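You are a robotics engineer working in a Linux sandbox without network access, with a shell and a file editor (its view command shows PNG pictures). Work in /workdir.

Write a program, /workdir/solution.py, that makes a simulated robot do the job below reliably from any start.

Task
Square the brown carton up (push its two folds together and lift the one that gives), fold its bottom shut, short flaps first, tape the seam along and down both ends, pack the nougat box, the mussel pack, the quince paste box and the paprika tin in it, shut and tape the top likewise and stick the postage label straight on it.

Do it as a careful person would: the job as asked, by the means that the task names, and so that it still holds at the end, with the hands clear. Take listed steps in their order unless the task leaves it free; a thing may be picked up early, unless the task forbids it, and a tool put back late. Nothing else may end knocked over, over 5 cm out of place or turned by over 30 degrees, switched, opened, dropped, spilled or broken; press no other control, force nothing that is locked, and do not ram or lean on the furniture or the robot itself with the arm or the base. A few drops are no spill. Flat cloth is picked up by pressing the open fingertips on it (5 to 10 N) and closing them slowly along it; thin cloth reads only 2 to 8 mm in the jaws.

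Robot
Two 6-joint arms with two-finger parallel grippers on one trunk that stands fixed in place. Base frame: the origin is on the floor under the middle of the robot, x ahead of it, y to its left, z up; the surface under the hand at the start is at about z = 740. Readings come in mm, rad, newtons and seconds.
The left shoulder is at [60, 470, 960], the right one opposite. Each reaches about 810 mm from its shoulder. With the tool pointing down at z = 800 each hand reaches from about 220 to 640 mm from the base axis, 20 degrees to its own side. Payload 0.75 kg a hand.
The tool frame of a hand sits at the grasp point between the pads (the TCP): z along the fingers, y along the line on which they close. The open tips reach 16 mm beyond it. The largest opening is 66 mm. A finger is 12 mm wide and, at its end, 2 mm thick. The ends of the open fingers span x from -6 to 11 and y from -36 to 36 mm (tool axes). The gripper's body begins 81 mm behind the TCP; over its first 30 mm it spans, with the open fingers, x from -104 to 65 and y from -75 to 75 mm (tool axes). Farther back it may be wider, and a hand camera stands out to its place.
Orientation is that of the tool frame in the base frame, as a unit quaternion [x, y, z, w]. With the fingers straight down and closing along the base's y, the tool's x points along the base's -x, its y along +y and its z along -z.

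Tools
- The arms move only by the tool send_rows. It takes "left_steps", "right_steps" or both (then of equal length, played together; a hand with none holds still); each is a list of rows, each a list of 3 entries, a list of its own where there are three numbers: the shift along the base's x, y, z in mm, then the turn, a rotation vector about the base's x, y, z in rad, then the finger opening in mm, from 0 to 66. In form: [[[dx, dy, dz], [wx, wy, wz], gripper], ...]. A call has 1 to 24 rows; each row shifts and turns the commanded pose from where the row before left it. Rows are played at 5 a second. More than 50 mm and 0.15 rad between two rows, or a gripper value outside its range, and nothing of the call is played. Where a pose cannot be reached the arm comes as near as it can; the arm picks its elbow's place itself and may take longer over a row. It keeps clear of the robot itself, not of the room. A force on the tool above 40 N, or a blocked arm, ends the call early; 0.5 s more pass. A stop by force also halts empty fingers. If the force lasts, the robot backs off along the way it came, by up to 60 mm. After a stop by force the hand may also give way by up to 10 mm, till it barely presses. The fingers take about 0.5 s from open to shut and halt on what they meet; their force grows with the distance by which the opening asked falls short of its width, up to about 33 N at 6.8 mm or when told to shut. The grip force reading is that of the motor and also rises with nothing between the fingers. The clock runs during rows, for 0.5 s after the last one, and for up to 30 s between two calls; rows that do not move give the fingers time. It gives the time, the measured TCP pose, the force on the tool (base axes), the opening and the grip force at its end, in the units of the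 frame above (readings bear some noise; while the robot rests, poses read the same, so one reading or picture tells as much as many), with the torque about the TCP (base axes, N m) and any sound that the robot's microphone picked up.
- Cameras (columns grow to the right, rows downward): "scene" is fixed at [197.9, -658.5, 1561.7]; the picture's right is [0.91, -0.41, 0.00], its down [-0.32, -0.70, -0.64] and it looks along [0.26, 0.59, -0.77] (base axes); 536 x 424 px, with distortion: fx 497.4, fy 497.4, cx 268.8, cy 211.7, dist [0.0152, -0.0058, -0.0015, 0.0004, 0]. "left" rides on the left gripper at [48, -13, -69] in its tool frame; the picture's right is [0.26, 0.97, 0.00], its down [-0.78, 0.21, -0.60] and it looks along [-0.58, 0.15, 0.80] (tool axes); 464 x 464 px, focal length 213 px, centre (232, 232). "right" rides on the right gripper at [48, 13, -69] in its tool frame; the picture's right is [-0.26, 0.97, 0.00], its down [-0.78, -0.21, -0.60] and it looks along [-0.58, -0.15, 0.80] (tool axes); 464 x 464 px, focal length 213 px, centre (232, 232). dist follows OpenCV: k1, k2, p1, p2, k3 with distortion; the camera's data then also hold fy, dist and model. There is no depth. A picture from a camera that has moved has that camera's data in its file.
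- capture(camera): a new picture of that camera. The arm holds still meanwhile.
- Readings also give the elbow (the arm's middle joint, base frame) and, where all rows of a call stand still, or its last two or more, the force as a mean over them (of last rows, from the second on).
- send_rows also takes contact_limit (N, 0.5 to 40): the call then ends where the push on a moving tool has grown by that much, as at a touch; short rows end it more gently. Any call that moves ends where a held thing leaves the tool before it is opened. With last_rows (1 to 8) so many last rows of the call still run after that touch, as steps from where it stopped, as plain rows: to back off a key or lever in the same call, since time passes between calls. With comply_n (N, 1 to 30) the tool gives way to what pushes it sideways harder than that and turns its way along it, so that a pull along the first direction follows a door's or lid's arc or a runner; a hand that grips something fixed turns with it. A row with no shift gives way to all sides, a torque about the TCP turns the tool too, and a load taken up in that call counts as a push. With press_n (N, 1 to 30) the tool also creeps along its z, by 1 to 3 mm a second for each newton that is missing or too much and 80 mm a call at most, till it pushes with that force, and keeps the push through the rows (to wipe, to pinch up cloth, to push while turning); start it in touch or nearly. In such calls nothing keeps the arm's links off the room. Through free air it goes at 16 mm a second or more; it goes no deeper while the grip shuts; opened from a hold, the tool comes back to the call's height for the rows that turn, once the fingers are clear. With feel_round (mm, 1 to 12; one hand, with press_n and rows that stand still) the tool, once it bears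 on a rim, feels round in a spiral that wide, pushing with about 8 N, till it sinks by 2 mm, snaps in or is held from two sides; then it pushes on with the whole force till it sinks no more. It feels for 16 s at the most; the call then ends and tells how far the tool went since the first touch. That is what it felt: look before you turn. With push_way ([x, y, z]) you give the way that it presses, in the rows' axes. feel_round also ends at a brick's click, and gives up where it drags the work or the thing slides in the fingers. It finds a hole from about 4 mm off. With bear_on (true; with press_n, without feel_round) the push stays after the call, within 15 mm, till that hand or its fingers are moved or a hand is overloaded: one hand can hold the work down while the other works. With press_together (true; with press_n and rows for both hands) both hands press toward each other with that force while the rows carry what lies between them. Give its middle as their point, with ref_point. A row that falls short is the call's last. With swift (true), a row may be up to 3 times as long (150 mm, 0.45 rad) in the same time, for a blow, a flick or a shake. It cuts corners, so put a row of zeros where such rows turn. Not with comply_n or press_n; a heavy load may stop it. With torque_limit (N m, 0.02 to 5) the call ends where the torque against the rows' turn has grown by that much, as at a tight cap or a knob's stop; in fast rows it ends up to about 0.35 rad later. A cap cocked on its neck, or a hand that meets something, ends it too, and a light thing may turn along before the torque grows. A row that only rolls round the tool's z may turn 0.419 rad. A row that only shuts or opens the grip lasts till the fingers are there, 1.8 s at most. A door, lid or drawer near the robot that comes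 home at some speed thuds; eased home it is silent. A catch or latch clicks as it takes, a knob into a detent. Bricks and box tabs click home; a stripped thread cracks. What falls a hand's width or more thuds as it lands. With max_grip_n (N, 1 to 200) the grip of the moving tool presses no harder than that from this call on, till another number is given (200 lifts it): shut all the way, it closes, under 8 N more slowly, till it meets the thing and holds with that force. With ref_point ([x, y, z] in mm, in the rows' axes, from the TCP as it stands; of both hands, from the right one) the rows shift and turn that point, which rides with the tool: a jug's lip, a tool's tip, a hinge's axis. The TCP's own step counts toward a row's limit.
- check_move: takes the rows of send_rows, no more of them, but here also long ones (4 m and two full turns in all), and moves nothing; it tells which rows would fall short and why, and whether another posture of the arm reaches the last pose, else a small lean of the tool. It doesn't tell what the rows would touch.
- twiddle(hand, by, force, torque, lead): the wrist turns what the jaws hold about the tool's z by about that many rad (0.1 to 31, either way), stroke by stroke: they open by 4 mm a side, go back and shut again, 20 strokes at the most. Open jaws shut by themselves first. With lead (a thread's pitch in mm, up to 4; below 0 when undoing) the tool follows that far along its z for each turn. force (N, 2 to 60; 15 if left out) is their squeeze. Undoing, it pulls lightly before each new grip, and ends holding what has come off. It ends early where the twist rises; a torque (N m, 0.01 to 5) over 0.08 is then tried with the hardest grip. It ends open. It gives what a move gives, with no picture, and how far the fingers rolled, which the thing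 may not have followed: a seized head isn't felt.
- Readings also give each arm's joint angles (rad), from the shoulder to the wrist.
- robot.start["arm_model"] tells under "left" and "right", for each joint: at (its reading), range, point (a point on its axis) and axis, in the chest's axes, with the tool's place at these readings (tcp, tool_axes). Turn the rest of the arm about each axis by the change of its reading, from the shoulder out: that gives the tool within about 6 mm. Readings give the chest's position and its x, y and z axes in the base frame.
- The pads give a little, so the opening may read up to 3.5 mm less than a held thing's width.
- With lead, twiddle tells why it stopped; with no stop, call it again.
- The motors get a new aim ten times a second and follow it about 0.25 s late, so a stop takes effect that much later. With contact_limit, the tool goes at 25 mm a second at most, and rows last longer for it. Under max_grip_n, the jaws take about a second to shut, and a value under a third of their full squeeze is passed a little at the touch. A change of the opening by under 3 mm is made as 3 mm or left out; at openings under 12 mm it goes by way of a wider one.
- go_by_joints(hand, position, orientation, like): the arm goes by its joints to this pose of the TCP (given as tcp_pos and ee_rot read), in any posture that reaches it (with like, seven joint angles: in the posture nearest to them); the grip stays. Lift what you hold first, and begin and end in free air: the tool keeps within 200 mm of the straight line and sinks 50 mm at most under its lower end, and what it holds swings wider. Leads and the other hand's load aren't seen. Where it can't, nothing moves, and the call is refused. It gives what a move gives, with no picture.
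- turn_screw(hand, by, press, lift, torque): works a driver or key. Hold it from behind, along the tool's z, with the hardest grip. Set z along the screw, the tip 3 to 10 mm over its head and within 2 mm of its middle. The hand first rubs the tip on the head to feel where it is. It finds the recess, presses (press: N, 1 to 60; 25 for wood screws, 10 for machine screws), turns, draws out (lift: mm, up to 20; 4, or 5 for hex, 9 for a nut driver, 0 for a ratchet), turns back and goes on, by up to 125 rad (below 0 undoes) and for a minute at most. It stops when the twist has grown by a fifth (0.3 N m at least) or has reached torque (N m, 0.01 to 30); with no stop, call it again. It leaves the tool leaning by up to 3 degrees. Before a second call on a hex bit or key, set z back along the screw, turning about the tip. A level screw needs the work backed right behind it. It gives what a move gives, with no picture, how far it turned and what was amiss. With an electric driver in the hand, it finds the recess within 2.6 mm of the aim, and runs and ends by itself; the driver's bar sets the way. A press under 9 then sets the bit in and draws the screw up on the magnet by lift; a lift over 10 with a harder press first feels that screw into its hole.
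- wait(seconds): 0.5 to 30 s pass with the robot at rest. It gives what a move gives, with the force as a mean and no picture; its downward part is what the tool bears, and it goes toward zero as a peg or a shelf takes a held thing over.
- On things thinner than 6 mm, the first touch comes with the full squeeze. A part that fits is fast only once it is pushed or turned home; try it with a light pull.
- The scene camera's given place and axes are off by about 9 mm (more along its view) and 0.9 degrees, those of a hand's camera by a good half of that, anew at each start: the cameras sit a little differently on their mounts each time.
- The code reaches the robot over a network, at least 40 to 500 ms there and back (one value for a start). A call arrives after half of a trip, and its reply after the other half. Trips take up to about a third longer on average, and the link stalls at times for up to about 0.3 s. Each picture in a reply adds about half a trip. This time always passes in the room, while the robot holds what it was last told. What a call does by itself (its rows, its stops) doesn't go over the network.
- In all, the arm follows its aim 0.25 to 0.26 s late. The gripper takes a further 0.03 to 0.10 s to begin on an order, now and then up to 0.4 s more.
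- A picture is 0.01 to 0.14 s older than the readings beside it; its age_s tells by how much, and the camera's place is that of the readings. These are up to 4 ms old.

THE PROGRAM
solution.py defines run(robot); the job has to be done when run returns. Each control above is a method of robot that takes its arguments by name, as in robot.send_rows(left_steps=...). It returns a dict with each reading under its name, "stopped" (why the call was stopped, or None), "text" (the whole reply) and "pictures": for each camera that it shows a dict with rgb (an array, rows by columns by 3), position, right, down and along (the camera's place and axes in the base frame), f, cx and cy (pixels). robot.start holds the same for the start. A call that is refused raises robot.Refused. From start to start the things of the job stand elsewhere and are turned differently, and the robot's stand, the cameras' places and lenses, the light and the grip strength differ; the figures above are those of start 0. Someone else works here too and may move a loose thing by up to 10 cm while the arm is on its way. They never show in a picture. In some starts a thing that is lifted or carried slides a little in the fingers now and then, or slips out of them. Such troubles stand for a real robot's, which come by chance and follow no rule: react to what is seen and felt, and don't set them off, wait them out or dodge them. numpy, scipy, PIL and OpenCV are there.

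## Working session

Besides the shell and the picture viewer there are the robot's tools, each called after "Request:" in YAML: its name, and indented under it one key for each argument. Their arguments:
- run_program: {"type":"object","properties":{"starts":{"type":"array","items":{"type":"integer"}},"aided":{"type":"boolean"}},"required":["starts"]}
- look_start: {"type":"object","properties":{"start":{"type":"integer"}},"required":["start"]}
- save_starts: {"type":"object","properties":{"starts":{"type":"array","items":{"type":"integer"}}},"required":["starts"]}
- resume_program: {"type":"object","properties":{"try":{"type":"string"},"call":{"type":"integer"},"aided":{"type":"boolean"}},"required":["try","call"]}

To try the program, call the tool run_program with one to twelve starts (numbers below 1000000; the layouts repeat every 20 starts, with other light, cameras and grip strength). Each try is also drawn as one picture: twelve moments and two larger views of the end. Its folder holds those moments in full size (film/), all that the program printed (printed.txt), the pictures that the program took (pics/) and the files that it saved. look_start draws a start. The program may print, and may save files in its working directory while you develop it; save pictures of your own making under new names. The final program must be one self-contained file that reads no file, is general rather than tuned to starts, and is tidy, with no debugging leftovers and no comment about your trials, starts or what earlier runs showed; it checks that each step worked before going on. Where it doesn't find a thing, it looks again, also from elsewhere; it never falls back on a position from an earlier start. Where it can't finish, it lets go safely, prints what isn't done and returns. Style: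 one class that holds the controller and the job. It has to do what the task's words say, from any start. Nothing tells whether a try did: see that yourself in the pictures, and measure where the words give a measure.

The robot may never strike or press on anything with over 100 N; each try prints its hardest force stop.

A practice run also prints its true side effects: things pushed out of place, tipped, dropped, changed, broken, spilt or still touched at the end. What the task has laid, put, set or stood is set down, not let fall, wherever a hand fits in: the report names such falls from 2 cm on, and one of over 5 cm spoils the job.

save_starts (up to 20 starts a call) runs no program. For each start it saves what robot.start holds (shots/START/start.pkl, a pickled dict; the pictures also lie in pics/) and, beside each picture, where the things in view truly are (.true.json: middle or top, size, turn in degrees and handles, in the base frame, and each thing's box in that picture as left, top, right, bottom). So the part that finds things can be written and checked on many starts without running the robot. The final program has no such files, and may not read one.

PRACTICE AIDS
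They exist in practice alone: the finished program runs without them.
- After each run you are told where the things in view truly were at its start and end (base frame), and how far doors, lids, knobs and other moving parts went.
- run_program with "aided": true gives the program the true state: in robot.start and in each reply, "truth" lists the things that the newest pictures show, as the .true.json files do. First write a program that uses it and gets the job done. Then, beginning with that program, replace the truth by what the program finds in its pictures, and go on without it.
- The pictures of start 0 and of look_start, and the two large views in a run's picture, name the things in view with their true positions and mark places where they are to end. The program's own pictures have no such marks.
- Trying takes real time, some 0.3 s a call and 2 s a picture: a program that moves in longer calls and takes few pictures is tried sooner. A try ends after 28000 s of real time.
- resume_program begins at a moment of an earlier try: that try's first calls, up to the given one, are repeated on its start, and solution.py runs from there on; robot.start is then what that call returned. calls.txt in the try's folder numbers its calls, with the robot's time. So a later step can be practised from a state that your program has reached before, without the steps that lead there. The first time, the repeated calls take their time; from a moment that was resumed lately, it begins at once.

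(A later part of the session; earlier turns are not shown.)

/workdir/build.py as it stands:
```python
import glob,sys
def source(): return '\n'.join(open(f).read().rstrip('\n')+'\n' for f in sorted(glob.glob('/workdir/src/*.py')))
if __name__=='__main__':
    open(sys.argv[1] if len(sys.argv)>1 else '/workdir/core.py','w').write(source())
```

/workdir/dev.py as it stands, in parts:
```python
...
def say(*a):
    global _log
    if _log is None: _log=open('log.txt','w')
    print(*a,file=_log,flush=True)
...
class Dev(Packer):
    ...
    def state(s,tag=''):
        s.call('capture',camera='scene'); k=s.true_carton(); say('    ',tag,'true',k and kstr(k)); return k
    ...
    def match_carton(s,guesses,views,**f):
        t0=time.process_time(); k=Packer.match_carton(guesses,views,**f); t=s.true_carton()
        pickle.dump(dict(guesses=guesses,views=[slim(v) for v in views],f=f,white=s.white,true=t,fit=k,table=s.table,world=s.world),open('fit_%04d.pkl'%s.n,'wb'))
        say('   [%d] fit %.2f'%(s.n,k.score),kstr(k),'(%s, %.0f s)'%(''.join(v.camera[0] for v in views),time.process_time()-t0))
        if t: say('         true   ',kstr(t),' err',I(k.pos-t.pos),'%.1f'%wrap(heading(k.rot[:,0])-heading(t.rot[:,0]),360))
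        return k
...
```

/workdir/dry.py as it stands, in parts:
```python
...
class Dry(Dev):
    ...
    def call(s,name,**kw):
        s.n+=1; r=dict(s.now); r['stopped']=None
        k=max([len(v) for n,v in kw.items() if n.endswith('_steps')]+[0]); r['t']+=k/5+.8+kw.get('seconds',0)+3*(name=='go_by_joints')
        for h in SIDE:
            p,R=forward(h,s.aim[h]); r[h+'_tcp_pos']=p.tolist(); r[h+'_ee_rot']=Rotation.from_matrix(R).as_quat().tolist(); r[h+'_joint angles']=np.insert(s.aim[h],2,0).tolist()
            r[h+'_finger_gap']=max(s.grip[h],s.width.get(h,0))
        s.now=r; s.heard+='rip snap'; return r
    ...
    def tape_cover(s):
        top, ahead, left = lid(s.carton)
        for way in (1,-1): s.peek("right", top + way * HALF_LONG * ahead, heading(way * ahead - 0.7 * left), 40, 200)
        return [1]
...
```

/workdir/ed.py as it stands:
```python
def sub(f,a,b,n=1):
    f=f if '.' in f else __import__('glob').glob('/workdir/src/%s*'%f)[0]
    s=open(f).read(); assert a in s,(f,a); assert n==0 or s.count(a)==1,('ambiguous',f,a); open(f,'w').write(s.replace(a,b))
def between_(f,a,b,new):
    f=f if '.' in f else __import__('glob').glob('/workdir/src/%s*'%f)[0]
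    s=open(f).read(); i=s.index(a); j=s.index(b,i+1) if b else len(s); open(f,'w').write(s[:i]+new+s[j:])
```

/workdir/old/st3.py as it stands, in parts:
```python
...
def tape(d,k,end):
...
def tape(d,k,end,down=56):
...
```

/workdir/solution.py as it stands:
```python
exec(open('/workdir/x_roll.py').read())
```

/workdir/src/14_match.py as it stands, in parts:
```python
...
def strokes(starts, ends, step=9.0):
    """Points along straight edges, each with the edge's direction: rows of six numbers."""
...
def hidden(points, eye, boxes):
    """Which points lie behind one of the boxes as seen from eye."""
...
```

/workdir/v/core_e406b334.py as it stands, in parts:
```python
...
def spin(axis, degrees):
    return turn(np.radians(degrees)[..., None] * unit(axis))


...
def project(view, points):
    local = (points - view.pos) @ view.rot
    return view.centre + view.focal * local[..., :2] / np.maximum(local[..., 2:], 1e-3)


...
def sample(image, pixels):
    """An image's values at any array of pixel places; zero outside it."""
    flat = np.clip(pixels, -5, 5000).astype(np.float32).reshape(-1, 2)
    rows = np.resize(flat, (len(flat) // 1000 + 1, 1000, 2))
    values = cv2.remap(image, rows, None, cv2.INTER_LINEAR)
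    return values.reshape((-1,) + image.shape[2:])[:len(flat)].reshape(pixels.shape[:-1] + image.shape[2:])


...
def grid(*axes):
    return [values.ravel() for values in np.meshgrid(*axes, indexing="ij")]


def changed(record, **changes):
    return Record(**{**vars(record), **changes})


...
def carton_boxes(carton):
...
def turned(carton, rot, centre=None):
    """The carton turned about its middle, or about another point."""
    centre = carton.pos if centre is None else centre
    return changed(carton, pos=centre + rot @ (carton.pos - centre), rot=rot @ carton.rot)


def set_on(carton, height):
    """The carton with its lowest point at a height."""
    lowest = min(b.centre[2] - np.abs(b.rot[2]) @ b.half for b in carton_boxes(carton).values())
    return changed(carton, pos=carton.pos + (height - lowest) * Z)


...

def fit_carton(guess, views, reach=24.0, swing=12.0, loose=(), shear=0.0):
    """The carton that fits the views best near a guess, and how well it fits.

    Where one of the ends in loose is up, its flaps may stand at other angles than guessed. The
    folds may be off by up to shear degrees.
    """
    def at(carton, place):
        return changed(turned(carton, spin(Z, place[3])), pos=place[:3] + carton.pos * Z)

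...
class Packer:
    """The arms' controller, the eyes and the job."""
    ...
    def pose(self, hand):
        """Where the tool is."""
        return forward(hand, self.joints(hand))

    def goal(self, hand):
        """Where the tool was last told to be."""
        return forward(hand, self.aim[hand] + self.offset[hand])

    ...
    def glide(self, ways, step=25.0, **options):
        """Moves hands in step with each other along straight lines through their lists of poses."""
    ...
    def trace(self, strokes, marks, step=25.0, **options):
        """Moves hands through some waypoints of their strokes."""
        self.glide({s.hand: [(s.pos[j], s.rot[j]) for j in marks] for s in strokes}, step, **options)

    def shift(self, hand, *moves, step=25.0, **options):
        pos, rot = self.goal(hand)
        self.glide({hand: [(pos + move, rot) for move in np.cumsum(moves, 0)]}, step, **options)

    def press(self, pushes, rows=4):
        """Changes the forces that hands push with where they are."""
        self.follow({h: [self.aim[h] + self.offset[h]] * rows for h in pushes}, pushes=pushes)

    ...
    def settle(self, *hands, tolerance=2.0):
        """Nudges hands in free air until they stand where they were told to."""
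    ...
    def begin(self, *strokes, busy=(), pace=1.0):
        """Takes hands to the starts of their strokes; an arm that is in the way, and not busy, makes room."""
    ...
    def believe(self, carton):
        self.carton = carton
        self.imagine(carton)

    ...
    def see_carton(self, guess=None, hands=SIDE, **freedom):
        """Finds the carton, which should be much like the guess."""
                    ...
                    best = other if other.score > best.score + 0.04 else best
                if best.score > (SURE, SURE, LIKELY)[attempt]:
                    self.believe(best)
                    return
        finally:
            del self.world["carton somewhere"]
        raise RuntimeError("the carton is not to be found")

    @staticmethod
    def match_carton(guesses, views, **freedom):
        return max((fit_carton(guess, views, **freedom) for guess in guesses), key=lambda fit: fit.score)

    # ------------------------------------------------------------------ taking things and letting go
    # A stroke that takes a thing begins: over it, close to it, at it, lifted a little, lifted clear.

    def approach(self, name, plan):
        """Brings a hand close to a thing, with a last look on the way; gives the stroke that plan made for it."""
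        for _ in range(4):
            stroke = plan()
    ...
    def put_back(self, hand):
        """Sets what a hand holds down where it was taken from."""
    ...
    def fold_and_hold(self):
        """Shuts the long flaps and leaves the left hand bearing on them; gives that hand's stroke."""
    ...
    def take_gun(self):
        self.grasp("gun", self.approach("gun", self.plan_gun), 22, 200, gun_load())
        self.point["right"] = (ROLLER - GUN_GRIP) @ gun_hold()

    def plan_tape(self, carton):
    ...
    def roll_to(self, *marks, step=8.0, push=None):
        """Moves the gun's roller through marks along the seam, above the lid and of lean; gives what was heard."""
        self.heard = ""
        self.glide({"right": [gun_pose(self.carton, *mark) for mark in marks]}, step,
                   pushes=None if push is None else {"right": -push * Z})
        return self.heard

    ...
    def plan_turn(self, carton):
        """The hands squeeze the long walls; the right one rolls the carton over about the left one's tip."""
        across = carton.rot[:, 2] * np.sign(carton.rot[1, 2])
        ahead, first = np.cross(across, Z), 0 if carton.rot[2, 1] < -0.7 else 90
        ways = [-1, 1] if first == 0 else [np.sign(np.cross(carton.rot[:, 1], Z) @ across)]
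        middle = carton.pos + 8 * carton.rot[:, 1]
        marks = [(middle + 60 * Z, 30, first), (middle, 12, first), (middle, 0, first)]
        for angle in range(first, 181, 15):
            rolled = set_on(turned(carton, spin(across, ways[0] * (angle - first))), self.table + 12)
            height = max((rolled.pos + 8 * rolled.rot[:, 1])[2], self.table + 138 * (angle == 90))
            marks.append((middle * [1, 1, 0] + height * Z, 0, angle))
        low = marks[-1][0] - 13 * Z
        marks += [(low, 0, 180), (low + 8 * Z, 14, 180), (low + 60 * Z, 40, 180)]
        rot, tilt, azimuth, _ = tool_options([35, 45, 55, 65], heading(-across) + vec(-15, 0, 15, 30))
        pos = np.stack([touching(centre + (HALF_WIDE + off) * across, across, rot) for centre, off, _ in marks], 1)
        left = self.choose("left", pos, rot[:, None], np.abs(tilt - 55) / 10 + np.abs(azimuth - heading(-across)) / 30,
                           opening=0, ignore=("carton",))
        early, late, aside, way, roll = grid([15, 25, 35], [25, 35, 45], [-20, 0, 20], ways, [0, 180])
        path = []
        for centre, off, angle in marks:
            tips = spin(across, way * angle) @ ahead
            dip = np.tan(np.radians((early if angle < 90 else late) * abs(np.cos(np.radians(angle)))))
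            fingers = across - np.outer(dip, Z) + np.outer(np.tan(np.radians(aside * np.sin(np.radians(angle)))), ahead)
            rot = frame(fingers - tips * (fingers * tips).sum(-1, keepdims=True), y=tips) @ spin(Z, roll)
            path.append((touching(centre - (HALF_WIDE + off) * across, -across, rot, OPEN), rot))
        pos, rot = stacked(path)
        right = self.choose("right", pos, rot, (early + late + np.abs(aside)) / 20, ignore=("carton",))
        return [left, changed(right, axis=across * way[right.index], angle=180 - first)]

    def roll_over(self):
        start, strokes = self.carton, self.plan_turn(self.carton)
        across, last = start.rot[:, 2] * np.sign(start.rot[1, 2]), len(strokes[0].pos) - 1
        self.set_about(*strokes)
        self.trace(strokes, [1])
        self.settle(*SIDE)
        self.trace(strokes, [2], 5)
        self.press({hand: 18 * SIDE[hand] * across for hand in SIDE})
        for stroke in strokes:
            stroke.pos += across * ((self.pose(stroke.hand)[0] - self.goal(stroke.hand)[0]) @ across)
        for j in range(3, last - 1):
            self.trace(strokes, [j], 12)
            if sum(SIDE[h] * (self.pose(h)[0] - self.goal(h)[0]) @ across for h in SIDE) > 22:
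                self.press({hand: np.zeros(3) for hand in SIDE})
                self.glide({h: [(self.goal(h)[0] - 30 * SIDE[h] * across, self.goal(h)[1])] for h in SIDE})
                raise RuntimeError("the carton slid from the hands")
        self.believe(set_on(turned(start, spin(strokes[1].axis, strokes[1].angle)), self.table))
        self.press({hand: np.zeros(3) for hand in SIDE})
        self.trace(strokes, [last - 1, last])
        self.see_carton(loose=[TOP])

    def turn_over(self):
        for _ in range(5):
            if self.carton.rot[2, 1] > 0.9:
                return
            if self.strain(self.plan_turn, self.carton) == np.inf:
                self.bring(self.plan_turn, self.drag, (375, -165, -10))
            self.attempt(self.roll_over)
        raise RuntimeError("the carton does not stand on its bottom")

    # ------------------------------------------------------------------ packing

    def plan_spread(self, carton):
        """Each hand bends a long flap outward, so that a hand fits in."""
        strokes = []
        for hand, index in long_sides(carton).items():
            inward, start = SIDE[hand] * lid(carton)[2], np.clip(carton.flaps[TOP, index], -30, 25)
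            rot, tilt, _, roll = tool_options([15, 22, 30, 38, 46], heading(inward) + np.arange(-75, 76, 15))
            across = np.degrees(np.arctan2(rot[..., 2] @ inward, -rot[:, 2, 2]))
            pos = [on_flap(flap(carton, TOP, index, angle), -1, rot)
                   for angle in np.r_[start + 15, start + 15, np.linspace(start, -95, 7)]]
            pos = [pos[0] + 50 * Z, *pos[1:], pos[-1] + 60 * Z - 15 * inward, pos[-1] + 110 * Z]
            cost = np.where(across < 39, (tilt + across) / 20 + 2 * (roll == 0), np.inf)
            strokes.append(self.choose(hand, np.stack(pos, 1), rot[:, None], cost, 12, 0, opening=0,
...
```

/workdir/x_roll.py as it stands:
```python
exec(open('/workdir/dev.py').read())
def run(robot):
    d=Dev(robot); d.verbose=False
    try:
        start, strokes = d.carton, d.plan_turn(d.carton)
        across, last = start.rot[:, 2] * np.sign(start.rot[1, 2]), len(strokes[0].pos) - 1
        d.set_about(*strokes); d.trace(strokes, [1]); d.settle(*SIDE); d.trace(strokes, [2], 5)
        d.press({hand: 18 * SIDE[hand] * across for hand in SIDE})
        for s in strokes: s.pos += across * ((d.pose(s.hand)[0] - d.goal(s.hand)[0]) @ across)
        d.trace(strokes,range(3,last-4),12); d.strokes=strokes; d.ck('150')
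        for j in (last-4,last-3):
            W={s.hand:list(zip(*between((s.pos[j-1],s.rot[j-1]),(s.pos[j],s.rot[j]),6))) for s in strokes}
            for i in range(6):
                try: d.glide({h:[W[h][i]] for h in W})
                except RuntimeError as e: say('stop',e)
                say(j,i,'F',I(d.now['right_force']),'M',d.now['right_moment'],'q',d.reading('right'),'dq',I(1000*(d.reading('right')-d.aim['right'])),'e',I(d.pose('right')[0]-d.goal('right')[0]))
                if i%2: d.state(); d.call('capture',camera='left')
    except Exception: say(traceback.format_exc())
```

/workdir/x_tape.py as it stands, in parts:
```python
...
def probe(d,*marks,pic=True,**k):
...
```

```bash
cd /workdir; export OMP_NUM_THREADS=1 OPENBLAS_NUM_THREADS=1; python3 - <<'E'
from ed import *
sub('60','''            height = max((rolled.pos + 8 * rolled.rot[:, 1])[2], self.table + 138 * (angle == 90))
            marks.append((middle * [1, 1, 0] + height * Z, 0, angle))
        low = marks[-1][0] - 13 * Z
        marks += [(low, 0, 180), (low + 8 * Z, 14, 180), (low + 60 * Z, 40, 180)]
''','''            height = max((rolled.pos + 8 * rolled.rot[:, 1])[2], self.table + np.interp(angle, (90, 180), (142, 116)))
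            marks.append((middle * [1, 1, 0] + height * Z, 0, angle))
        low = marks[-1][0] - 62 * Z
        marks += [(low, 0, 180), (low + 30 * Z, 14, 180), (low + 75 * Z, 40, 180)]
''')
between_('60','''        for j in range(3, last - 1):''','''    def turn_over''','''        self.believe(set_on(turned(start, spin(strokes[1].axis, strokes[1].angle)), self.table))
        for j in range(3, last - 2):
            self.trace(strokes, [j], 12)
            if sum(SIDE[h] * (self.pose(h)[0] - self.goal(h)[0]) @ across for h in SIDE) > 22:
                self.press({hand: np.zeros(3) for hand in SIDE})
                self.glide({h: [(self.goal(h)[0] - 30 * SIDE[h] * across, self.goal(h)[1])] for h in SIDE})
                raise RuntimeError("the carton slid from the hands")
        self.lower(strokes[0].pos[last - 2, 2])
        self.press({hand: np.zeros(3) for hand in SIDE})
        self.trace(strokes, [last - 1, last])
        self.see_carton(loose=[TOP])

    def lower(self, lowest):
        """Lowers both hands until the table takes what they hold; fingers driven on down a wall would jam."""
        def held_up():
            return vec(*(self.pose(hand)[0][2] - self.goal(hand)[0][2] for hand in SIDE))

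        def down(by, **options):
            self.glide({hand: [(self.goal(hand)[0] - by * Z, self.goal(hand)[1])] for hand in SIDE}, 4, **options)

        down(8, pushes={hand: 0.7 * self.push[hand] for hand in SIDE})
        free = held_up()
        while self.goal("left")[0][2] > lowest and (held_up() - free).min() < 3 and (held_up() - free).max() < 7:
            free = np.minimum(free, held_up())
            down(4)

''')
sub('30','''    @staticmethod
    def match_carton(guesses, views, **freedom):
        return max((fit_carton(guess, views, **freedom) for guess in guesses), key=lambda fit: fit.score)''','''    def match_carton(self, guesses, views, **freedom):
        """The best fit near any of the guesses; one that wants the bottom's tape where none shows counts less."""
        fits = [fit_carton(guess, views, **freedom) for guess in guesses]
        return max((changed(fit, score=fit.score - 0.15 * (BOTTOM in self.sealed and bare_seam(fit, views))) for fit in fits),
                   key=lambda fit: fit.score)
''')
sub('17','''def fit_carton(''','''def bare_seam(carton, views):
    """Whether the seam of the carton's bottom is in sight and shows no tape."""
    seam = carton.pos + np.column_stack(grid(np.linspace(-90, 90, 10), [-HINGE[FRONT] - 3], [-10, 10])) @ carton.rot.T
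    warmth = []
    for view in views:
        pixels = project(view, seam)
        known = (sample(view.clear, pixels) > 0.99) & ~hidden(seam, view.pos, carton_boxes(carton).values())
        warmth += list(sample(view.tone, pixels)[known, 1:].sum(-1))
    return len(warmth) > 15 and np.percentile(warmth, 70) < 0.68


def fit_carton(''')
sub('dev.py','k=Packer.match_carton(guesses,views,**f)','k=Packer.match_carton(s,guesses,views,**f)')
E
grep -n "match_carton" dry.py; cat dry.py | head -70
```

```text
20:    def match_carton(s,guesses,views,**f): return changed(guesses[0],score=1)
exec(open('/workdir/dev.py').read())
class Fake:
    class Refused(Exception): pass
    def __init__(s,n): s.start=pickle.load(open('/workdir/shots/%d/start.pkl'%n,'rb'))
class Dry(Dev):
    rows=0
    def call(s,name,**kw):
        s.n+=1; r=dict(s.now); r['stopped']=None
        k=max([len(v) for n,v in kw.items() if n.endswith('_steps')]+[0]); r['t']+=k/5+.8+kw.get('seconds',0)+3*(name=='go_by_joints')
        for h in SIDE:
            p,R=forward(h,s.aim[h]); r[h+'_tcp_pos']=p.tolist(); r[h+'_ee_rot']=Rotation.from_matrix(R).as_quat().tolist(); r[h+'_joint angles']=np.insert(s.aim[h],2,0).tolist()
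            r[h+'_finger_gap']=max(s.grip[h],s.width.get(h,0))
        s.now=r; s.heard+='rip snap'; return r
    width={}
    def grasp(s,name,stroke,width,*a):
        s.width={stroke.hand:width}; Packer.grasp(s,name,stroke,width,*a)
    def unload(s,h): s.width={}; return Packer.unload(s,h)
    def snapshot(s,c): s.call('capture'); return None
    def ck(s,name=''): say('CK',name,'t %.0f'%s.now['t'],'cpu %.0f'%(time.process_time()-s.t0))
    def match_carton(s,guesses,views,**f): return changed(guesses[0],score=1)
    def spot(s,n,views,*a): s.note(n,s.things[n].shape,s.things[n].place); return 0
    def check_carton(s,views): pass
    def pinch_flap(s): s.set_grip("right",0)
    def buckle(s,*a): Packer.buckle(s,*a); return True
    def see_flat(s): s.look(vec(*s.carton.pos[:2],s.table),0,distance=340); return True
    def tape_cover(s):
        top, ahead, left = lid(s.carton)
        for way in (1,-1): s.peek("right", top + way * HALF_LONG * ahead, heading(way * ahead - 0.7 * left), 40, 200)
        return [1]
    def survey(s):
        s.__dict__.update(pickle.load(open('/workdir/v/map%d.pkl'%s.layout,'rb'))); s.homes={}
        for h in SIDE: s.restart(h); s.rest(h)
    def free_hands(s):
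        pickle.dump({k:v for k,v in s.__dict__.items() if k not in('robot','troubles')},open('/workdir/v/dry%d.pkl'%s.layout,'wb')); return Packer.free_hands(s)
    def attempt(s,step,*a):
        s.ck(step.__name__+' '+' '.join(str(x) if not isinstance(x,Record) else I(x.pos[:2]) for x in a)); step(*a)
def load(n):
    global _log; _log=sys.stdout
    d=Dry(Fake(n)); d.__dict__.update(pickle.load(open('/workdir/v/dry%d.pkl'%n,'rb'))); d.t0=time.process_time(); return d
if __name__=='__main__' and len(sys.argv)>1:
    _log=sys.stdout
    for n in map(int,sys.argv[1:]):
        say('######## layout',n); d=Dry(Fake(n)); d.layout=n; d.t0=time.process_time()
        try: d.work()
        except Exception: say(traceback.format_exc())
        say('end t %.0f calls %d cpu %.0f'%(d.now['t'],d.n,time.process_time()-d.t0))
```

```bash
cd /workdir; python3 - <<'E'
from ed import *
sub('60','(90, 180), (142, 116)','(90, 180), (148, 120)')
sub('60','low = marks[-1][0] - 62 * Z','low = marks[-1][0] - 66 * Z')
E
cat x_tape.py; grep -n "CK seal\|tape cover\|FAILED\|STOPPED" runs/096_start100/log.txt | cut -c1-150; grep -n "lay_tape" runs/096_start100/log.txt | cut -c1-150 | awk 'NR%1==0' | sed -n '1,200p' | grep -v "l [0-9]" | tail -62
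```

```text
exec(open('/workdir/dev.py').read())
def probe(d,*marks,pic=True,**k):
    v=d.verbose; d.verbose=False
    h=d.roll_to(*marks,**k); top,ahead,left=lid(d.carton); F=np.column_stack([ahead,left,Z])
    enc=(d.tip('right')-top)@F; line='%-16s enc %s F %s gap %.1f'%(I(marks[-1]),I(enc),I(vec(*d.now['right_force'])@F),d.gap('right'))
    if pic:
        r=d.call('capture',camera='scene'); t={x['name']:x for x in r['truth']}.get('red tape gun')
        if t:
            top2,a2,l2=lid(d.k0); F2=np.column_stack([a2,l2,Z]); c=(d.mine(t['centre'])-top2)@F2; w=unit(c-(d.mine(t['handles'][0])-top2)@F2)
            side=unit(np.cross(w,-Y)); side=side*np.sign(np.cross(w,side)@-Y); x=np.cos(.185)*w-np.sin(.185)*side; y=np.sin(.185)*w+np.cos(.185)*side
            line+=' | true %s lean %.0f side %.1f'%(I(c+141.5*x-50.5*y),np.degrees(np.arctan2(x[0],-x[2])),np.degrees(np.arcsin(w[1])))
    say('  ',line,h); d.verbose=v; return h
def run(robot):
    d=Dev(robot); d.verbose=False
    try:
        hold=d.fold_and_hold(); d.take_gun(); d.k0=d.state(); e=HALF_LONG; P=lambda *m,**k:probe(d,*m,**k)
        d.begin(d.plan_tape(d.carton),busy=('left',)); d.roll_to((e+30,-56,0),step=20); d.settle('right'); d.hold=hold; d.ck('gun'); say('edge',e)
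        say('A: as before')
        P((e+20,-56,0)); P((e-15,-56,0),step=4)
        for m in [(e-15,-38,0),(e-15,-20,0),(e-15,-2,0),(e,2,0),(e+14,6,0),(e+12,20,2),(e,26,4),(e-8,22,5)]: P(m)
        P((e-8,9,5),step=4,push=6); P((e-30,9,8)); P((e-55,9,12)); P((30,9,15))
        P((30,50,15),push=0); P((30,120,15),step=20); P((e+35,60,0),step=25,pic=False); d.roll_to((e+30,-56,0),step=20); d.settle('right')
        say('B: over the corner')
        P((e-15,-56,0),step=4)
        for m in [(e-15,-20,0),(e-15,-2,0),(e-15,8,0),(e-15,16,2),(e-18,24,4),(e-28,24,6)]: P(m)
        P((e-30,9,8),step=4,push=6); P((e-55,9,12)); P((30,9,15))
        d.press({"left": np.zeros(3)}, 2); d.trace([hold], [15, 16, 17], 12); d.press({"left": -ANCHOR * Z}, 3)
        for m in [(-10,9,28),(-40,9,42),(18-e,9,56)]: P(m,step=12,push=5)
        P((-e,9,58),step=5,push=1); P((-e-9,9,58),step=5,push=0); P((-e-18,9,58),step=5); P((-e-18,-3,58),step=5); P((-e-4,-3,58),step=4); P((10-e,-3,58),step=4)
        for m in [(10-e,-20,58),(10-e,-36,58),(10-e,-52,58),(10-e,-52,50),(10-e,-52,43),(10-e,-52,35),(10-e,-52,28),(-e-35,-50,38),(-e-40,0,38),(-e-45,60,38)]: P(m)
        d.press({"left": np.zeros(3)}, 2); d.trace([hold], [18]); d.put_back('right'); d.tape_cover()
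    except Exception: say(traceback.format_exc())
94:  [195] STOPPED stopped in row 2 (right hand): the held thing left the tool; the commanded pose is now the measured one
107:  [216] STOPPED stopped in row 2 (right hand): the held thing left the tool; the commanded pose is now the measured one
114:CK seal  call 228 t 534
156:   tape cover [1. 1. 1. 1.]
249:  [438] STOPPED stopped in row 4 (left hand): the held thing left the tool; the commanded pose is now the measured one
250:  FAILED pack_next  : stopped in row 4 (left hand): the held thing left the tool; the commanded pose is now the measured one @ follow:926 < glide:
355:  [606] STOPPED stopped in row 1 (right hand): the held thing left the tool; the commanded pose is now the measured one
373:CK seal  call 638 t 1396
416:   tape cover [1.  1.  1.  0.5]
417:  FAILED seal  : the tape does not reach down both ends @ seal:2045
431:CK seal  call 730 t 1596
474:   tape cover [1.  1.  1.  0.5]
475:  FAILED seal  : the tape does not reach down both ends @ seal:2045
478:CK seal  call 804 t 1758
524:   tape cover [1. 1. 1. 1.]
131:    [256] lay_tape:1993 r 525 -245 1029 e -0 -2 -14 F 4 -1 0 gap 21.9 
132:    [259] lay_tape:1995 r 491 -232 1050 e 7 -8 -3 F 21 2 -3 gap 22.4 
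133:    [260] lay_tape:1996 r 482 -227 1113 e 4 -6 -7 F 20 2 2 gap 22.4 rip, rip
134:    [261] lay_tape:1998 r 467 -217 1121 e 0 0 -8 F 17 5 2 gap 21.9 
135:    [262] lay_tape:2001 r 452 -209 1122 e 1 0 -8 F 14 5 2 gap 21.9 
136:    [263] lay_tape:2002 r 441 -208 1119 e -3 -2 4 F 10 3 12 gap 21.9 rip
137:    [264] lay_tape:2003 r 379 -180 1117 e -0 -3 3 F 9 3 12 gap 21.9 rip
141:    [268] lay_tape:2008 r 152 -77 1044 e 0 -1 -4 F 4 -9 1 gap 22.1 rip, rip, rip, rip
142:    [269] lay_tape:2009 r 129 -67 1037 e -0 -1 -4 F 4 -8 -1 gap 22.1 rip
143:    [270] lay_tape:2010 r 111 -60 1025 e -2 -2 -7 F -1 1 1 gap 21.9 
144:    [271] lay_tape:2011 r 130 -68 1026 e -9 2 -7 F -12 14 -4 gap 22.4 rip
145:    [272] lay_tape:2012 r 146 -75 1029 e -1 -2 -10 F -0 3 -11 gap 22.7 rip
147:    [273] lay_tape:2013 r 135 -74 1137 e -1 -1 -12 F 1 3 -10 gap 22.4 snap
390:    [669] lay_tape:1993 r 548 -230 964 e -2 -2 -8 F 2 -0 1 gap 21.9 
391:    [672] lay_tape:1995 r 514 -223 976 e 7 -7 -6 F 22 1 -7 gap 22.4 rip
393:    [673] lay_tape:1996 r 503 -217 1042 e 2 -3 -7 F 19 3 -1 gap 22.4 snap, rip, rip
394:    [674] lay_tape:1998 r 490 -211 1047 e 0 -1 -10 F 17 3 -2 gap 21.9 
395:    [675] lay_tape:2001 r 473 -206 1048 e -0 -1 -10 F 17 4 -2 gap 21.9 
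396:    [676] lay_tape:2002 r 463 -204 1045 e -1 -1 2 F 10 2 10 gap 21.9 rip
397:    [677] lay_tape:2003 r 398 -184 1044 e 1 -2 1 F 10 3 8 gap 21.9 rip
401:    [681] lay_tape:2008 r 159 -111 973 e -0 -2 -5 F 5 -9 3 gap 22.1 rip, rip, rip
402:    [682] lay_tape:2009 r 135 -104 965 e -1 -2 -5 F 4 -9 1 gap 22.1 rip
403:    [683] lay_tape:2010 r 117 -99 954 e -1 -3 -7 F -1 1 1 gap 21.9 
404:    [684] lay_tape:2011 r 133 -101 960 e -12 4 -2 F -16 12 -3 gap 21.9 rip
405:    [685] lay_tape:2012 r 153 -110 958 e -1 -3 -9 F 0 1 -12 gap 21.9 
407:    [686] lay_tape:2013 r 143 -109 1067 e -1 -2 -11 F 1 3 -11 gap 21.9 snap
448:    [759] lay_tape:1993 r 534 -265 964 e -2 -1 -7 F 2 -0 1 gap 21.9 
449:    [763] lay_tape:1995 r 502 -252 979 e 6 -8 -3 F 19 -0 -6 gap 22.1 rip
451:    [764] lay_tape:1996 r 492 -244 1044 e 2 -3 -5 F 16 2 -0 gap 22.4 snap, rip, rip
452:    [765] lay_tape:1998 r 480 -237 1048 e 1 -1 -10 F 16 3 -3 gap 21.9 
453:    [766] lay_tape:2001 r 464 -229 1048 e -1 -1 -10 F 15 4 -2 gap 21.9 
454:    [767] lay_tape:2002 r 455 -225 1046 e -1 -1 2 F 10 3 9 gap 21.9 rip
455:    [768] lay_tape:2003 r 393 -196 1044 e 0 -3 2 F 10 4 8 gap 21.9 rip, rip
459:    [772] lay_tape:2008 r 170 -84 973 e -0 -1 -4 F 4 -10 4 gap 21.9 rip, rip, rip
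460:    [773] lay_tape:2009 r 149 -73 965 e 0 -1 -4 F 5 -10 2 gap 21.9 rip
461:    [774] lay_tape:2010 r 131 -66 955 e -1 -3 -6 F -1 1 2 gap 21.9 
462:    [775] lay_tape:2011 r 144 -72 961 e -13 5 -1 F -14 14 -3 gap 22.1 rip
463:    [776] lay_tape:2012 r 164 -83 962 e -1 -3 -6 F -0 -2 -10 gap 21.9 
464:    [777] lay_tape:2013 r 153 -82 1067 e -2 -1 -11 F 2 2 -12 gap 21.9 
497:    [839] lay_tape:1993 r 548 -267 964 e -2 -2 -8 F 2 -1 1 gap 21.9 
498:    [843] lay_tape:1995 r 515 -254 978 e 6 -8 -4 F 20 1 -6 gap 22.4 rip
500:    [844] lay_tape:1996 r 505 -247 1044 e 2 -4 -5 F 18 1 -1 gap 22.4 snap, rip
501:    [845] lay_tape:1998 r 492 -239 1048 e -1 -1 -10 F 16 3 -2 gap 21.6 
502:    [846] lay_tape:2001 r 476 -232 1048 e -1 -1 -10 F 14 3 -2 gap 21.6 
503:    [847] lay_tape:2002 r 467 -229 1048 e -2 -1 5 F 11 2 11 gap 21.6 rip
504:    [848] lay_tape:2003 r 404 -200 1046 e -0 -3 4 F 9 3 10 gap 21.6 rip, rip
508:    [852] lay_tape:2008 r 179 -94 973 e -1 -2 -4 F 4 -8 3 gap 22.1 rip, rip, rip
509:    [853] lay_tape:2009 r 157 -84 966 e 0 -2 -4 F 4 -10 2 gap 22.1 rip
510:    [854] lay_tape:2010 r 139 -77 955 e -1 -2 -6 F -0 1 1 gap 21.6 
511:    [855] lay_tape:2011 r 151 -80 962 e -15 6 0 F -16 14 -2 gap 21.9 rip
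513:    [856] lay_tape:2012 r 173 -93 958 e -1 -3 -9 F 0 2 -12 gap 22.7 rip, snap, rip
515:    [857] lay_tape:2013 r 162 -92 1066 e -2 -2 -11 F 2 2 -11 gap 22.7 snap
```

```bash
cd /workdir; python3 - <<'E'
s=open('x_tape.py').read()
head=s[:s.index('def run(robot)')]
open('x_tape.py','w').write(head+'''def to_corner(d):
    hold=d.fold_and_hold(); d.take_gun(); d.k0=d.state(); edge=HALF_LONG; top,ahead,_=lid(d.carton); self=d
    self.begin(self.plan_tape(self.carton), busy=("left",))
    self.roll_to((edge + 30, -60, 0), step=20); self.settle("right")
    self.roll_to((edge + 14, -60, 0), (edge - 15, -50, 0), step=4)
    self.roll_to((edge - 15, 8, 0), (edge - 15, 16, 2))
    for above in (24, 30, 36, 42):
        self.roll_to((edge - 20, above, 4), step=4)
        if (self.tip("right") - top) @ ahead < edge - 15 and self.gap("right") < 22.4: break
    self.roll_to((edge - 30, above, 6)); self.roll_to((edge - 32, 9, 8), step=4, push=6); self.roll_to((30, 9, 15), step=12)
    self.press({"left": np.zeros(3)}, 2); self.trace([hold], [15, 16, 17], 12); self.press({"left": -ANCHOR * Z}, 3)
    return hold
def finish(d,hold):
    d.shift("right", vec(-10, 0, 110)); d.press({"left": np.zeros(3)}, 2); d.trace([hold], [18]); d.put_back('right'); d.tape_cover()
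def run(robot):
    d=Dev(robot); d.verbose=False
    try:
        hold=to_corner(d); e=HALF_LONG; P=lambda *m,**k:probe(d,*m,**k); exec(open('/workdir/x_var.py').read()); finish(d,hold)
    except Exception: say(traceback.format_exc())
''')
open('x_var.py','w').write('''P((-10, 9, 28), (-40, 9, 42), (18 - e, 9, 58), step=12, push=5)
P((-e,9,61),step=5,push=1); d.k0=d.state(); P((-e-18,9,61),(-e-18,1,61),step=5,push=0); P((-e-4,1,61),step=4); P((10-e,1,61),step=4); d.call('capture',camera='left'); d.call('capture',camera='right')
for m in [(10-e,-12,61),(10-e,-24,61),(10-e,-36,61),(10-e,-46,61)]: P(m)
d.call('capture',camera='left'); d.call('capture',camera='right')
for m in [(10-e,-46,54),(10-e,-46,48),(-e-35,-40,40)]: P(m)
''')
E
echo "exec(open('/workdir/x_tape.py').read())" > solution.py
(export OMP_NUM_THREADS=1 OPENBLAS_NUM_THREADS=1; nohup python3 dry.py 11 16 17 18 19 > v/dry_a.txt 2>&1 &)
```

```text
(no output)
```

Request:
resume_program:
  try: "096_start100"
  call: 638
  aided: true

```text
start 100: the program ran to its end; ended at 1558 s after 86 calls; force stops 0; side effects: none; picture: runs/098_start100/film.png
truly, at the start (base frame, mm): nougat box middle [327.0, 102.0, 759.0], turned -87.0 degrees; brown carton inside top [463.0, -183.0, 816.0], turned -124.0 degrees; mussel pack middle [412.0, 118.0, 762.0], turned -92.0 degrees; quince paste box middle [514.0, -6.0, 766.0], turned -93.0 degrees; paprika tin middle [394.0, -7.0, 781.0], turned -83.0 degrees; postage label middle [527.0, 120.0, 823.0], turned -89.0 degrees; brown carton back bottom flap middle [346.0, -278.0, 751.0], turned to 0.0 degrees (shut 90.0, open 0.0); brown carton back wall middle [416.0, -326.0, 751.0], turned to 178.0 degrees (shut 90.0, open 0.0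); parcel board middle [453.0, 69.0, 744.0], turned -89.0 degrees; brown carton front bottom flap middle [428.0, -158.0, 742.0], turned to 0.0 degrees (shut 90.0, open 0.0); brown carton left bottom flap middle [450.0, -134.0, 748.0], turned to 0.0 degrees (shut 90.0, open 0.0); brown carton left wall middle [517.0, -179.0, 748.0], turned to 2.0 degrees (shut 90.0, open 0.0); brown carton back top flap middle [486.0, -374.0, 751.0], turned to 0.0 degrees (shut 90.0, open 0.0); label feeder middle [553.0, 120.0, 785.0], turned -89.0 degrees; brown carton front top flap middle [568.0, -254.0, 742.0], turned to 0.0 degrees (shut 90.0, open 0.0); brown carton left top flap middle [584.0, -225.0, 748.0], turned to 0.0 degrees (shut 90.0, open 0.0)
truly, at the end (base frame, mm): brown carton middle [392.0, -258.0, 790.0], turned 166.0 degrees; postage label middle [527.0, 119.0, 823.0], turned -89.0 degrees; brown carton back top flap middle [417.0, -149.0, 838.0], turned to 90.1 degrees (shut 90.0, open 0.0); brown carton right top flap middle [341.0, -168.0, 834.0], turned to 90.9 degrees (shut 90.0, open 0.0); brown carton back wall middle [426.0, -113.0, 790.0], turned to 91.1 degrees (shut 90.0, open 0.0); brown carton right wall middle [305.0, -159.0, 790.0], turned to 88.9 degrees (shut 90.0, open 0.0); brown carton front top flap middle [401.0, -222.0, 838.0], turned to 90.4 degrees (shut 90.0, open 0.0); brown carton left top flap middle [477.0, -204.0, 834.0], turned to 90.9 degrees (shut 90.0, open 0.0); parcel board middle [453.0, 68.0, 744.0], turned -89.0 degrees; label feeder middle [553.0, 120.0, 785.0], turned -89.0 degrees; carton leaflet middle [762.0, -262.0, 873.0], turned -96.0 degrees
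truly, parts that move: brown carton back bottom flap turns from 90 (shut) to 0 (open) degrees: 0 at the start, -1.5 to 90.3 on the way, 90 at the end; brown carton back wall turns from 90 (shut) to 0 (open) degrees: 178 at the start, 45 to 178 on the way, 91.1 at the end; brown carton front bottom flap turns from 90 (shut) to 0 (open) degrees: 0 at the start, -0.8 to 90.5 on the way, 90 at the end; brown carton left bottom flap turns from 90 (shut) to 0 (open) degrees: 0 at the start, 0 to 151 on the way, 89.7 at the end; brown carton left wall turns from 90 (shut) to 0 (open) degrees: 2 at the start, 2 to 135 on the way, 88.9 at the end; brown carton back top flap turns from 90 (shut) to 0 (open) degrees: 0 at the start, -87.1 to 90.1 on the way, 90.1 at the end; brown carton front top flap turns from 90 (shut) to 0 (open) degrees: 0 at the start, -92.9 to 90.6 on the way, 90.4 at the end; brown carton left top flap turns from 90 (shut) to 0 (open) degrees: 0 at the start, -1.5 to 142.4 on the way, 90.9 at the end
```

```bash
cd /workdir; cut -c1-200 runs/098_start100/log.txt; ls runs/098_start100/pics | grep -v json | tail -26 | tr '\n' ' '; grep -v "^CK\|place\|tight" v/dry_a.txt | cut -c1-250
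```

```text
loaded /workdir/runs/096_start100/ck_1396.40.pkl
   [645] fit 0.55 c 383 -190 788 yaw 162.2 up -0 100 0 th 88 fl 90 90 90 90 | -51 87 -48 87 (lrs, 0 s)
         true    c 383 -190 787 yaw 162.1 up 0 100 0 th 88 fl 90 90 90 90 | -51 88 -48 84  err 0 0 1 0.1
   [654] fit 0.34 c 384 -187 788 yaw 163.4 up -0 100 0 th 90 fl 90 90 90 90 | 87 90 87 90 (rs, 1 s)
         true    c 384 -187 787 yaw 163.0 up -0 100 0 th 89 fl 90 90 90 90 | 91 93 88 95  err 0 0 0 0.4
   [657] spot gun moved 5.5 e 0.64 c 0.55 437 -583 775 1 err 0 1 -0 -0.3 tilt 0
      true c 384 -187 787 yaw 163.0 up 0 100 -0 th 89 fl 90 90 90 90 | 91 93 88 95
  [671] ! heard snap, rip, rip
   -91 9 58         enc -90 -4 6 F 7 -7 3 gap 22.1 | true -85 7 11 lean 61 side 3.8 rip, rip, rip
   -109 9 61        enc -108 -4 6 F 7 -8 1 gap 22.1 | true -104 8 12 lean 63 side 4.0 rip
      true c 384 -187 787 yaw 163.0 up 0 100 -0 th 89 fl 90 90 90 90 | 91 93 90 94
   -127 1 61        enc -129 -6 -8 F -1 1 1 gap 21.9 | true -128 3 -8 lean 60 side 3.2 
   -113 1 61        enc -120 -3 -8 F -13 7 -8 gap 21.9 | true -121 2 -9 lean 60 side 2.4 rip
   -99 1 61         enc -116 7 -5 F -19 7 -3 gap 22.1 | true -121 1 -10 lean 57 side 1.0 
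   -99 -12 61       enc -117 15 -8 F -14 -2 13 gap 21.9 | true -120 4 -10 lean 60 side 0.5 
   -99 -24 61       enc -117 20 -13 F -17 2 16 gap 21.9 | true -118 2 -11 lean 62 side -1.0 
   -99 -36 61       enc -114 21 -20 F -19 1 16 gap 22.4 | true -111 3 -11 lean 66 side -0.9 
   -99 -46 61       enc -114 21 -30 F -18 1 17 gap 23.2 | true -107 4 -13 lean 69 side -0.7 
   -99 -46 54       enc -116 24 -27 F -22 5 9 gap 23.2 | true -105 3 -10 lean 62 side -1.0 
   -99 -46 48       enc -118 26 -25 F -23 5 13 gap 23.2 | true -106 2 -9 lean 55 side -1.7 
   -144 -40 40      enc -146 -8 -50 F -1 2 -12 gap 21.9 | true -152 -16 -50 lean 38 side -3.2 
  [708] ! heard snap
   tape cover [1.  1.  1.  0.5]
702_left.png 703_right.png 704_scene.png 712_right.png 713_scene.png 716_right.png 722_scene.png 739_scene.png 741_scene.png 742_scene.png 744_scene.png 746_scene.png 748_scene.png 749_left.png 750_right.png 752_scene.png 754_scene.png 756_scene.png 758_scene.png 759_left.png 760_right.png 762_scene.png 764_scene.png 766_scene.png 780_right.png 783_right.png ######## layout 11
== looking over the table t 0
== squaring the carton up t 7
== shutting and taping its bottom t 149
== turning it over t 385
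== packing it t 454
GAVE UP no hand can take the nougat box @ pack_next:2324 < pack:2338
Stopped, as no hand can take the nougat box. Not done: packing it, shutting and taping its top, sticking the label on.
end t 647 calls 334 cpu 68
######## layout 16
== looking over the table t 0
== squaring the carton up t 7
== shutting and taping its bottom t 195
== turning it over t 424
== packing it t 491
== shutting and taping its top t 804
== sticking the label on t 1041
end t 1200 calls 626 cpu 76
######## layout 17
== looking over the table t 0
== squaring the carton up t 7
== shutting and taping its bottom t 148
== turning it over t 377
== packing it t 447
== shutting and taping its top t 783
== sticking the label on t 1015
end t 1142 calls 591 cpu 59
######## layout 18
== looking over the table t 0
== squaring the carton up t 7
== shutting and taping its bottom t 150
== turning it over t 370
== packing it t 442
== shutting and taping its top t 748
== sticking the label on t 980
end t 1161 calls 600 cpu 54
######## layout 19
== looking over the table t 0
== squaring the carton up t 4
== shutting and taping its bottom t 148
== turning it over t 376
== packing it t 444
== shutting and taping its top t 714
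== sticking the label on t 943
end t 1124 calls 583 cpu 50
```

```bash
cd /workdir; python3 - <<'E'
from PIL import Image
ims=[]
for n in ['748_scene','758_scene','749_left','759_left','750_right','760_right']:
    im=Image.open(f'runs/098_start100/pics/{n}.png').convert('RGB')
    if 'scene' in n:
        im=im.crop((70,160,250,340)).resize((620,620),Image.LANCZOS)
    else: im=im.resize((620,620),Image.LANCZOS)
    ims.append(im)
M=Image.new('RGB',(1860,1240))
for i,im in enumerate(ims): M.paste(im,((i//2)*620,(i%2)*620))
M.save('v/a.png')
E
```

```text
(no output)
```

View /workdir/v/a.png

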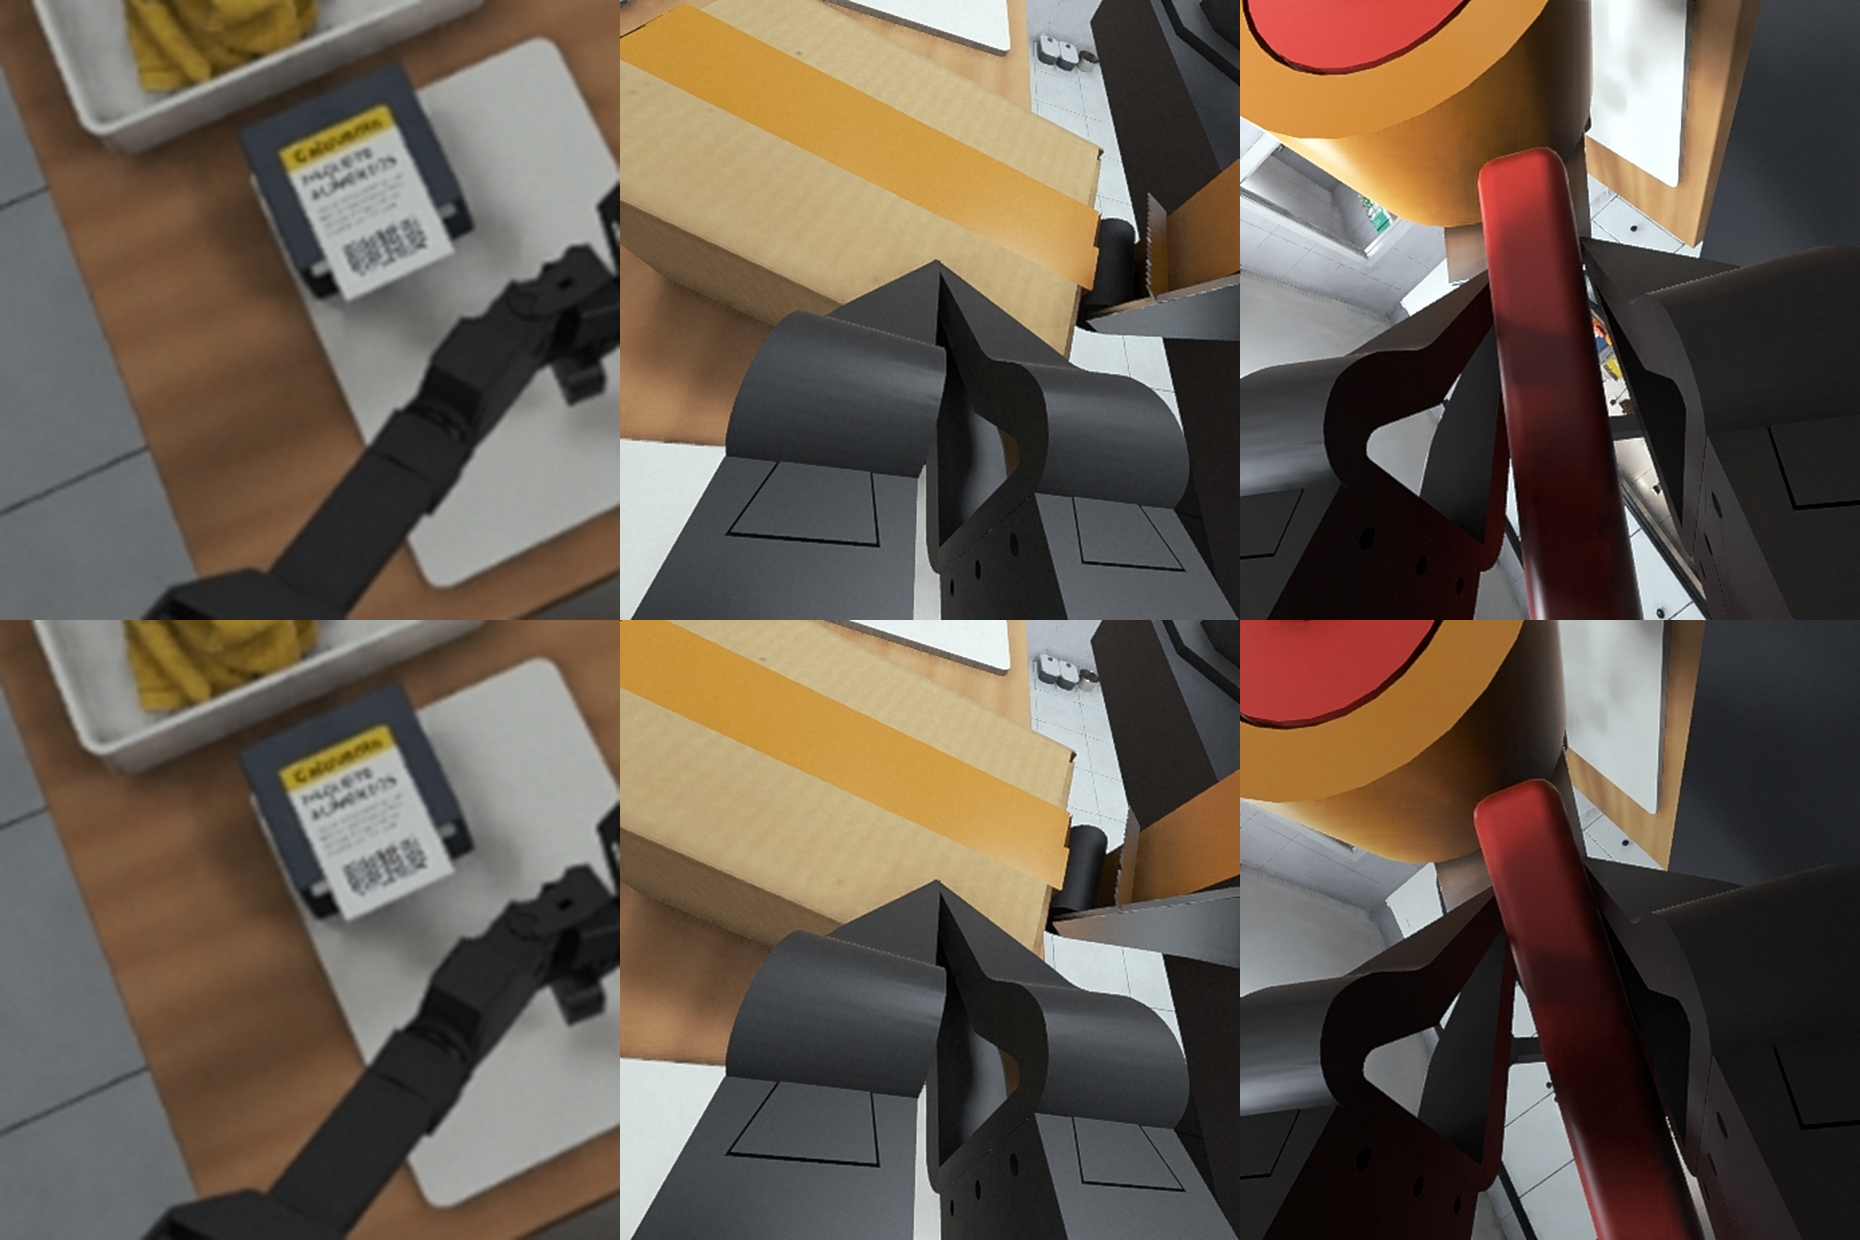

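```bash
cd /workdir; cat > x_var.py <<'E'
P((-10, 9, 28), (-40, 9, 42), (18 - e, 9, 58), step=12, push=5)
P((-e,9,61),step=5,push=1); P((-e-18,9,61),(-e-18,-9,61),step=5,push=0); P((-e-4,-9,61),step=4); P((6-e,-9,61),step=4); d.call('capture',camera='left')
for m in [(6-e,-20,61),(6-e,-33,61),(6-e,-46,61)]: P(m)
d.call('capture',camera='left')
for m in [(10-e,-46,54),(10-e,-46,48),(-e-35,-40,40)]: P(m)
d.state()
E
```

```text
(no output)
```

Request:
resume_program:
  try: "096_start100"
  call: 638
  aided: true

```text
start 100: the program ran to its end; ended at 1557 s after 84 calls; force stops 0; side effects: none; picture: runs/099_start100/film.png
truly, at the start (base frame, mm): nougat box middle [327.0, 102.0, 759.0], turned -87.0 degrees; brown carton inside top [463.0, -183.0, 816.0], turned -124.0 degrees; mussel pack middle [412.0, 118.0, 762.0], turned -92.0 degrees; quince paste box middle [514.0, -6.0, 766.0], turned -93.0 degrees; paprika tin middle [394.0, -7.0, 781.0], turned -83.0 degrees; postage label middle [527.0, 120.0, 823.0], turned -89.0 degrees; brown carton back bottom flap middle [346.0, -278.0, 751.0], turned to 0.0 degrees (shut 90.0, open 0.0); brown carton back wall middle [416.0, -326.0, 751.0], turned to 178.0 degrees (shut 90.0, open 0.0); parcel board middle [453.0, 69.0, 744.0], turned -89.0 degrees; brown carton front bottom flap middle [428.0, -158.0, 742.0], turned to 0.0 degrees (shut 90.0, open 0.0); brown carton left bottom flap middle [450.0, -134.0, 748.0], turned to 0.0 degrees (shut 90.0, open 0.0); brown carton left wall middle [517.0, -179.0, 748.0], turned to 2.0 degrees (shut 90.0, open 0.0); brown carton back top flap middle [486.0, -374.0, 751.0], turned to 0.0 degrees (shut 90.0, open 0.0); label feeder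 middle [553.0, 120.0, 785.0], turned -89.0 degrees; brown carton front top flap middle [568.0, -254.0, 742.0], turned to 0.0 degrees (shut 90.0, open 0.0); brown carton left top flap middle [584.0, -225.0, 748.0], turned to 0.0 degrees (shut 90.0, open 0.0)
truly, at the end (base frame, mm): brown carton middle [374.0, -255.0, 790.0], turned 164.0 degrees; postage label middle [527.0, 119.0, 823.0], turned -89.0 degrees; brown carton back top flap middle [402.0, -147.0, 838.0], turned to 90.4 degrees (shut 90.0, open 0.0); brown carton right top flap middle [326.0, -163.0, 833.0], turned to 91.7 degrees (shut 90.0, open 0.0); brown carton back wall middle [413.0, -112.0, 790.0], turned to 91.1 degrees (shut 90.0, open 0.0); brown carton right wall middle [291.0, -153.0, 790.0], turned to 88.9 degrees (shut 90.0, open 0.0); brown carton front top flap middle [384.0, -220.0, 838.0], turned to 90.5 degrees (shut 90.0, open 0.0); brown carton left top flap middle [460.0, -203.0, 833.0], turned to 92.1 degrees (shut 90.0, open 0.0); brown carton left wall middle [496.0, -213.0, 790.0], turned to 88.9 degrees (shut 90.0, open 0.0); parcel board middle [453.0, 68.0, 744.0], turned -89.0 degrees; label feeder middle [553.0, 120.0, 785.0], turned -89.0 degrees; carton leaflet middle [762.0, -262.0, 873.0], turned -96.0 degrees
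truly, parts that move: brown carton back bottom flap turns from 90 (shut) to 0 (open) degrees: 0 at the start, 0 to 90 on the way, 90 at the end; brown carton back wall turns from 90 (shut) to 0 (open) degrees: 178 at the start, 91.1 to 178 on the way, 91.1 at the end; brown carton front bottom flap turns from 90 (shut) to 0 (open) degrees: 0 at the start, 0 to 90 on the way, 90 at the end; brown carton left bottom flap turns from 90 (shut) to 0 (open) degrees: 0 at the start, 0 to 89.7 on the way, 89.7 at the end; brown carton left wall turns from 90 (shut) to 0 (open) degrees: 2 at the start, 2 to 88.9 on the way, 88.9 at the end; brown carton back top flap turns from 90 (shut) to 0 (open) degrees: 0 at the start, -47.7 to 90.4 on the way, 90.4 at the end; brown carton front top flap turns from 90 (shut) to 0 (open) degrees: 0 at the start, -50.6 to 90.7 on the way, 90.5 at the end; brown carton left top flap turns from 90 (shut) to 0 (open) degrees: 0 at the start, 0 to 96.2 on the way, 92.1 at the end
```

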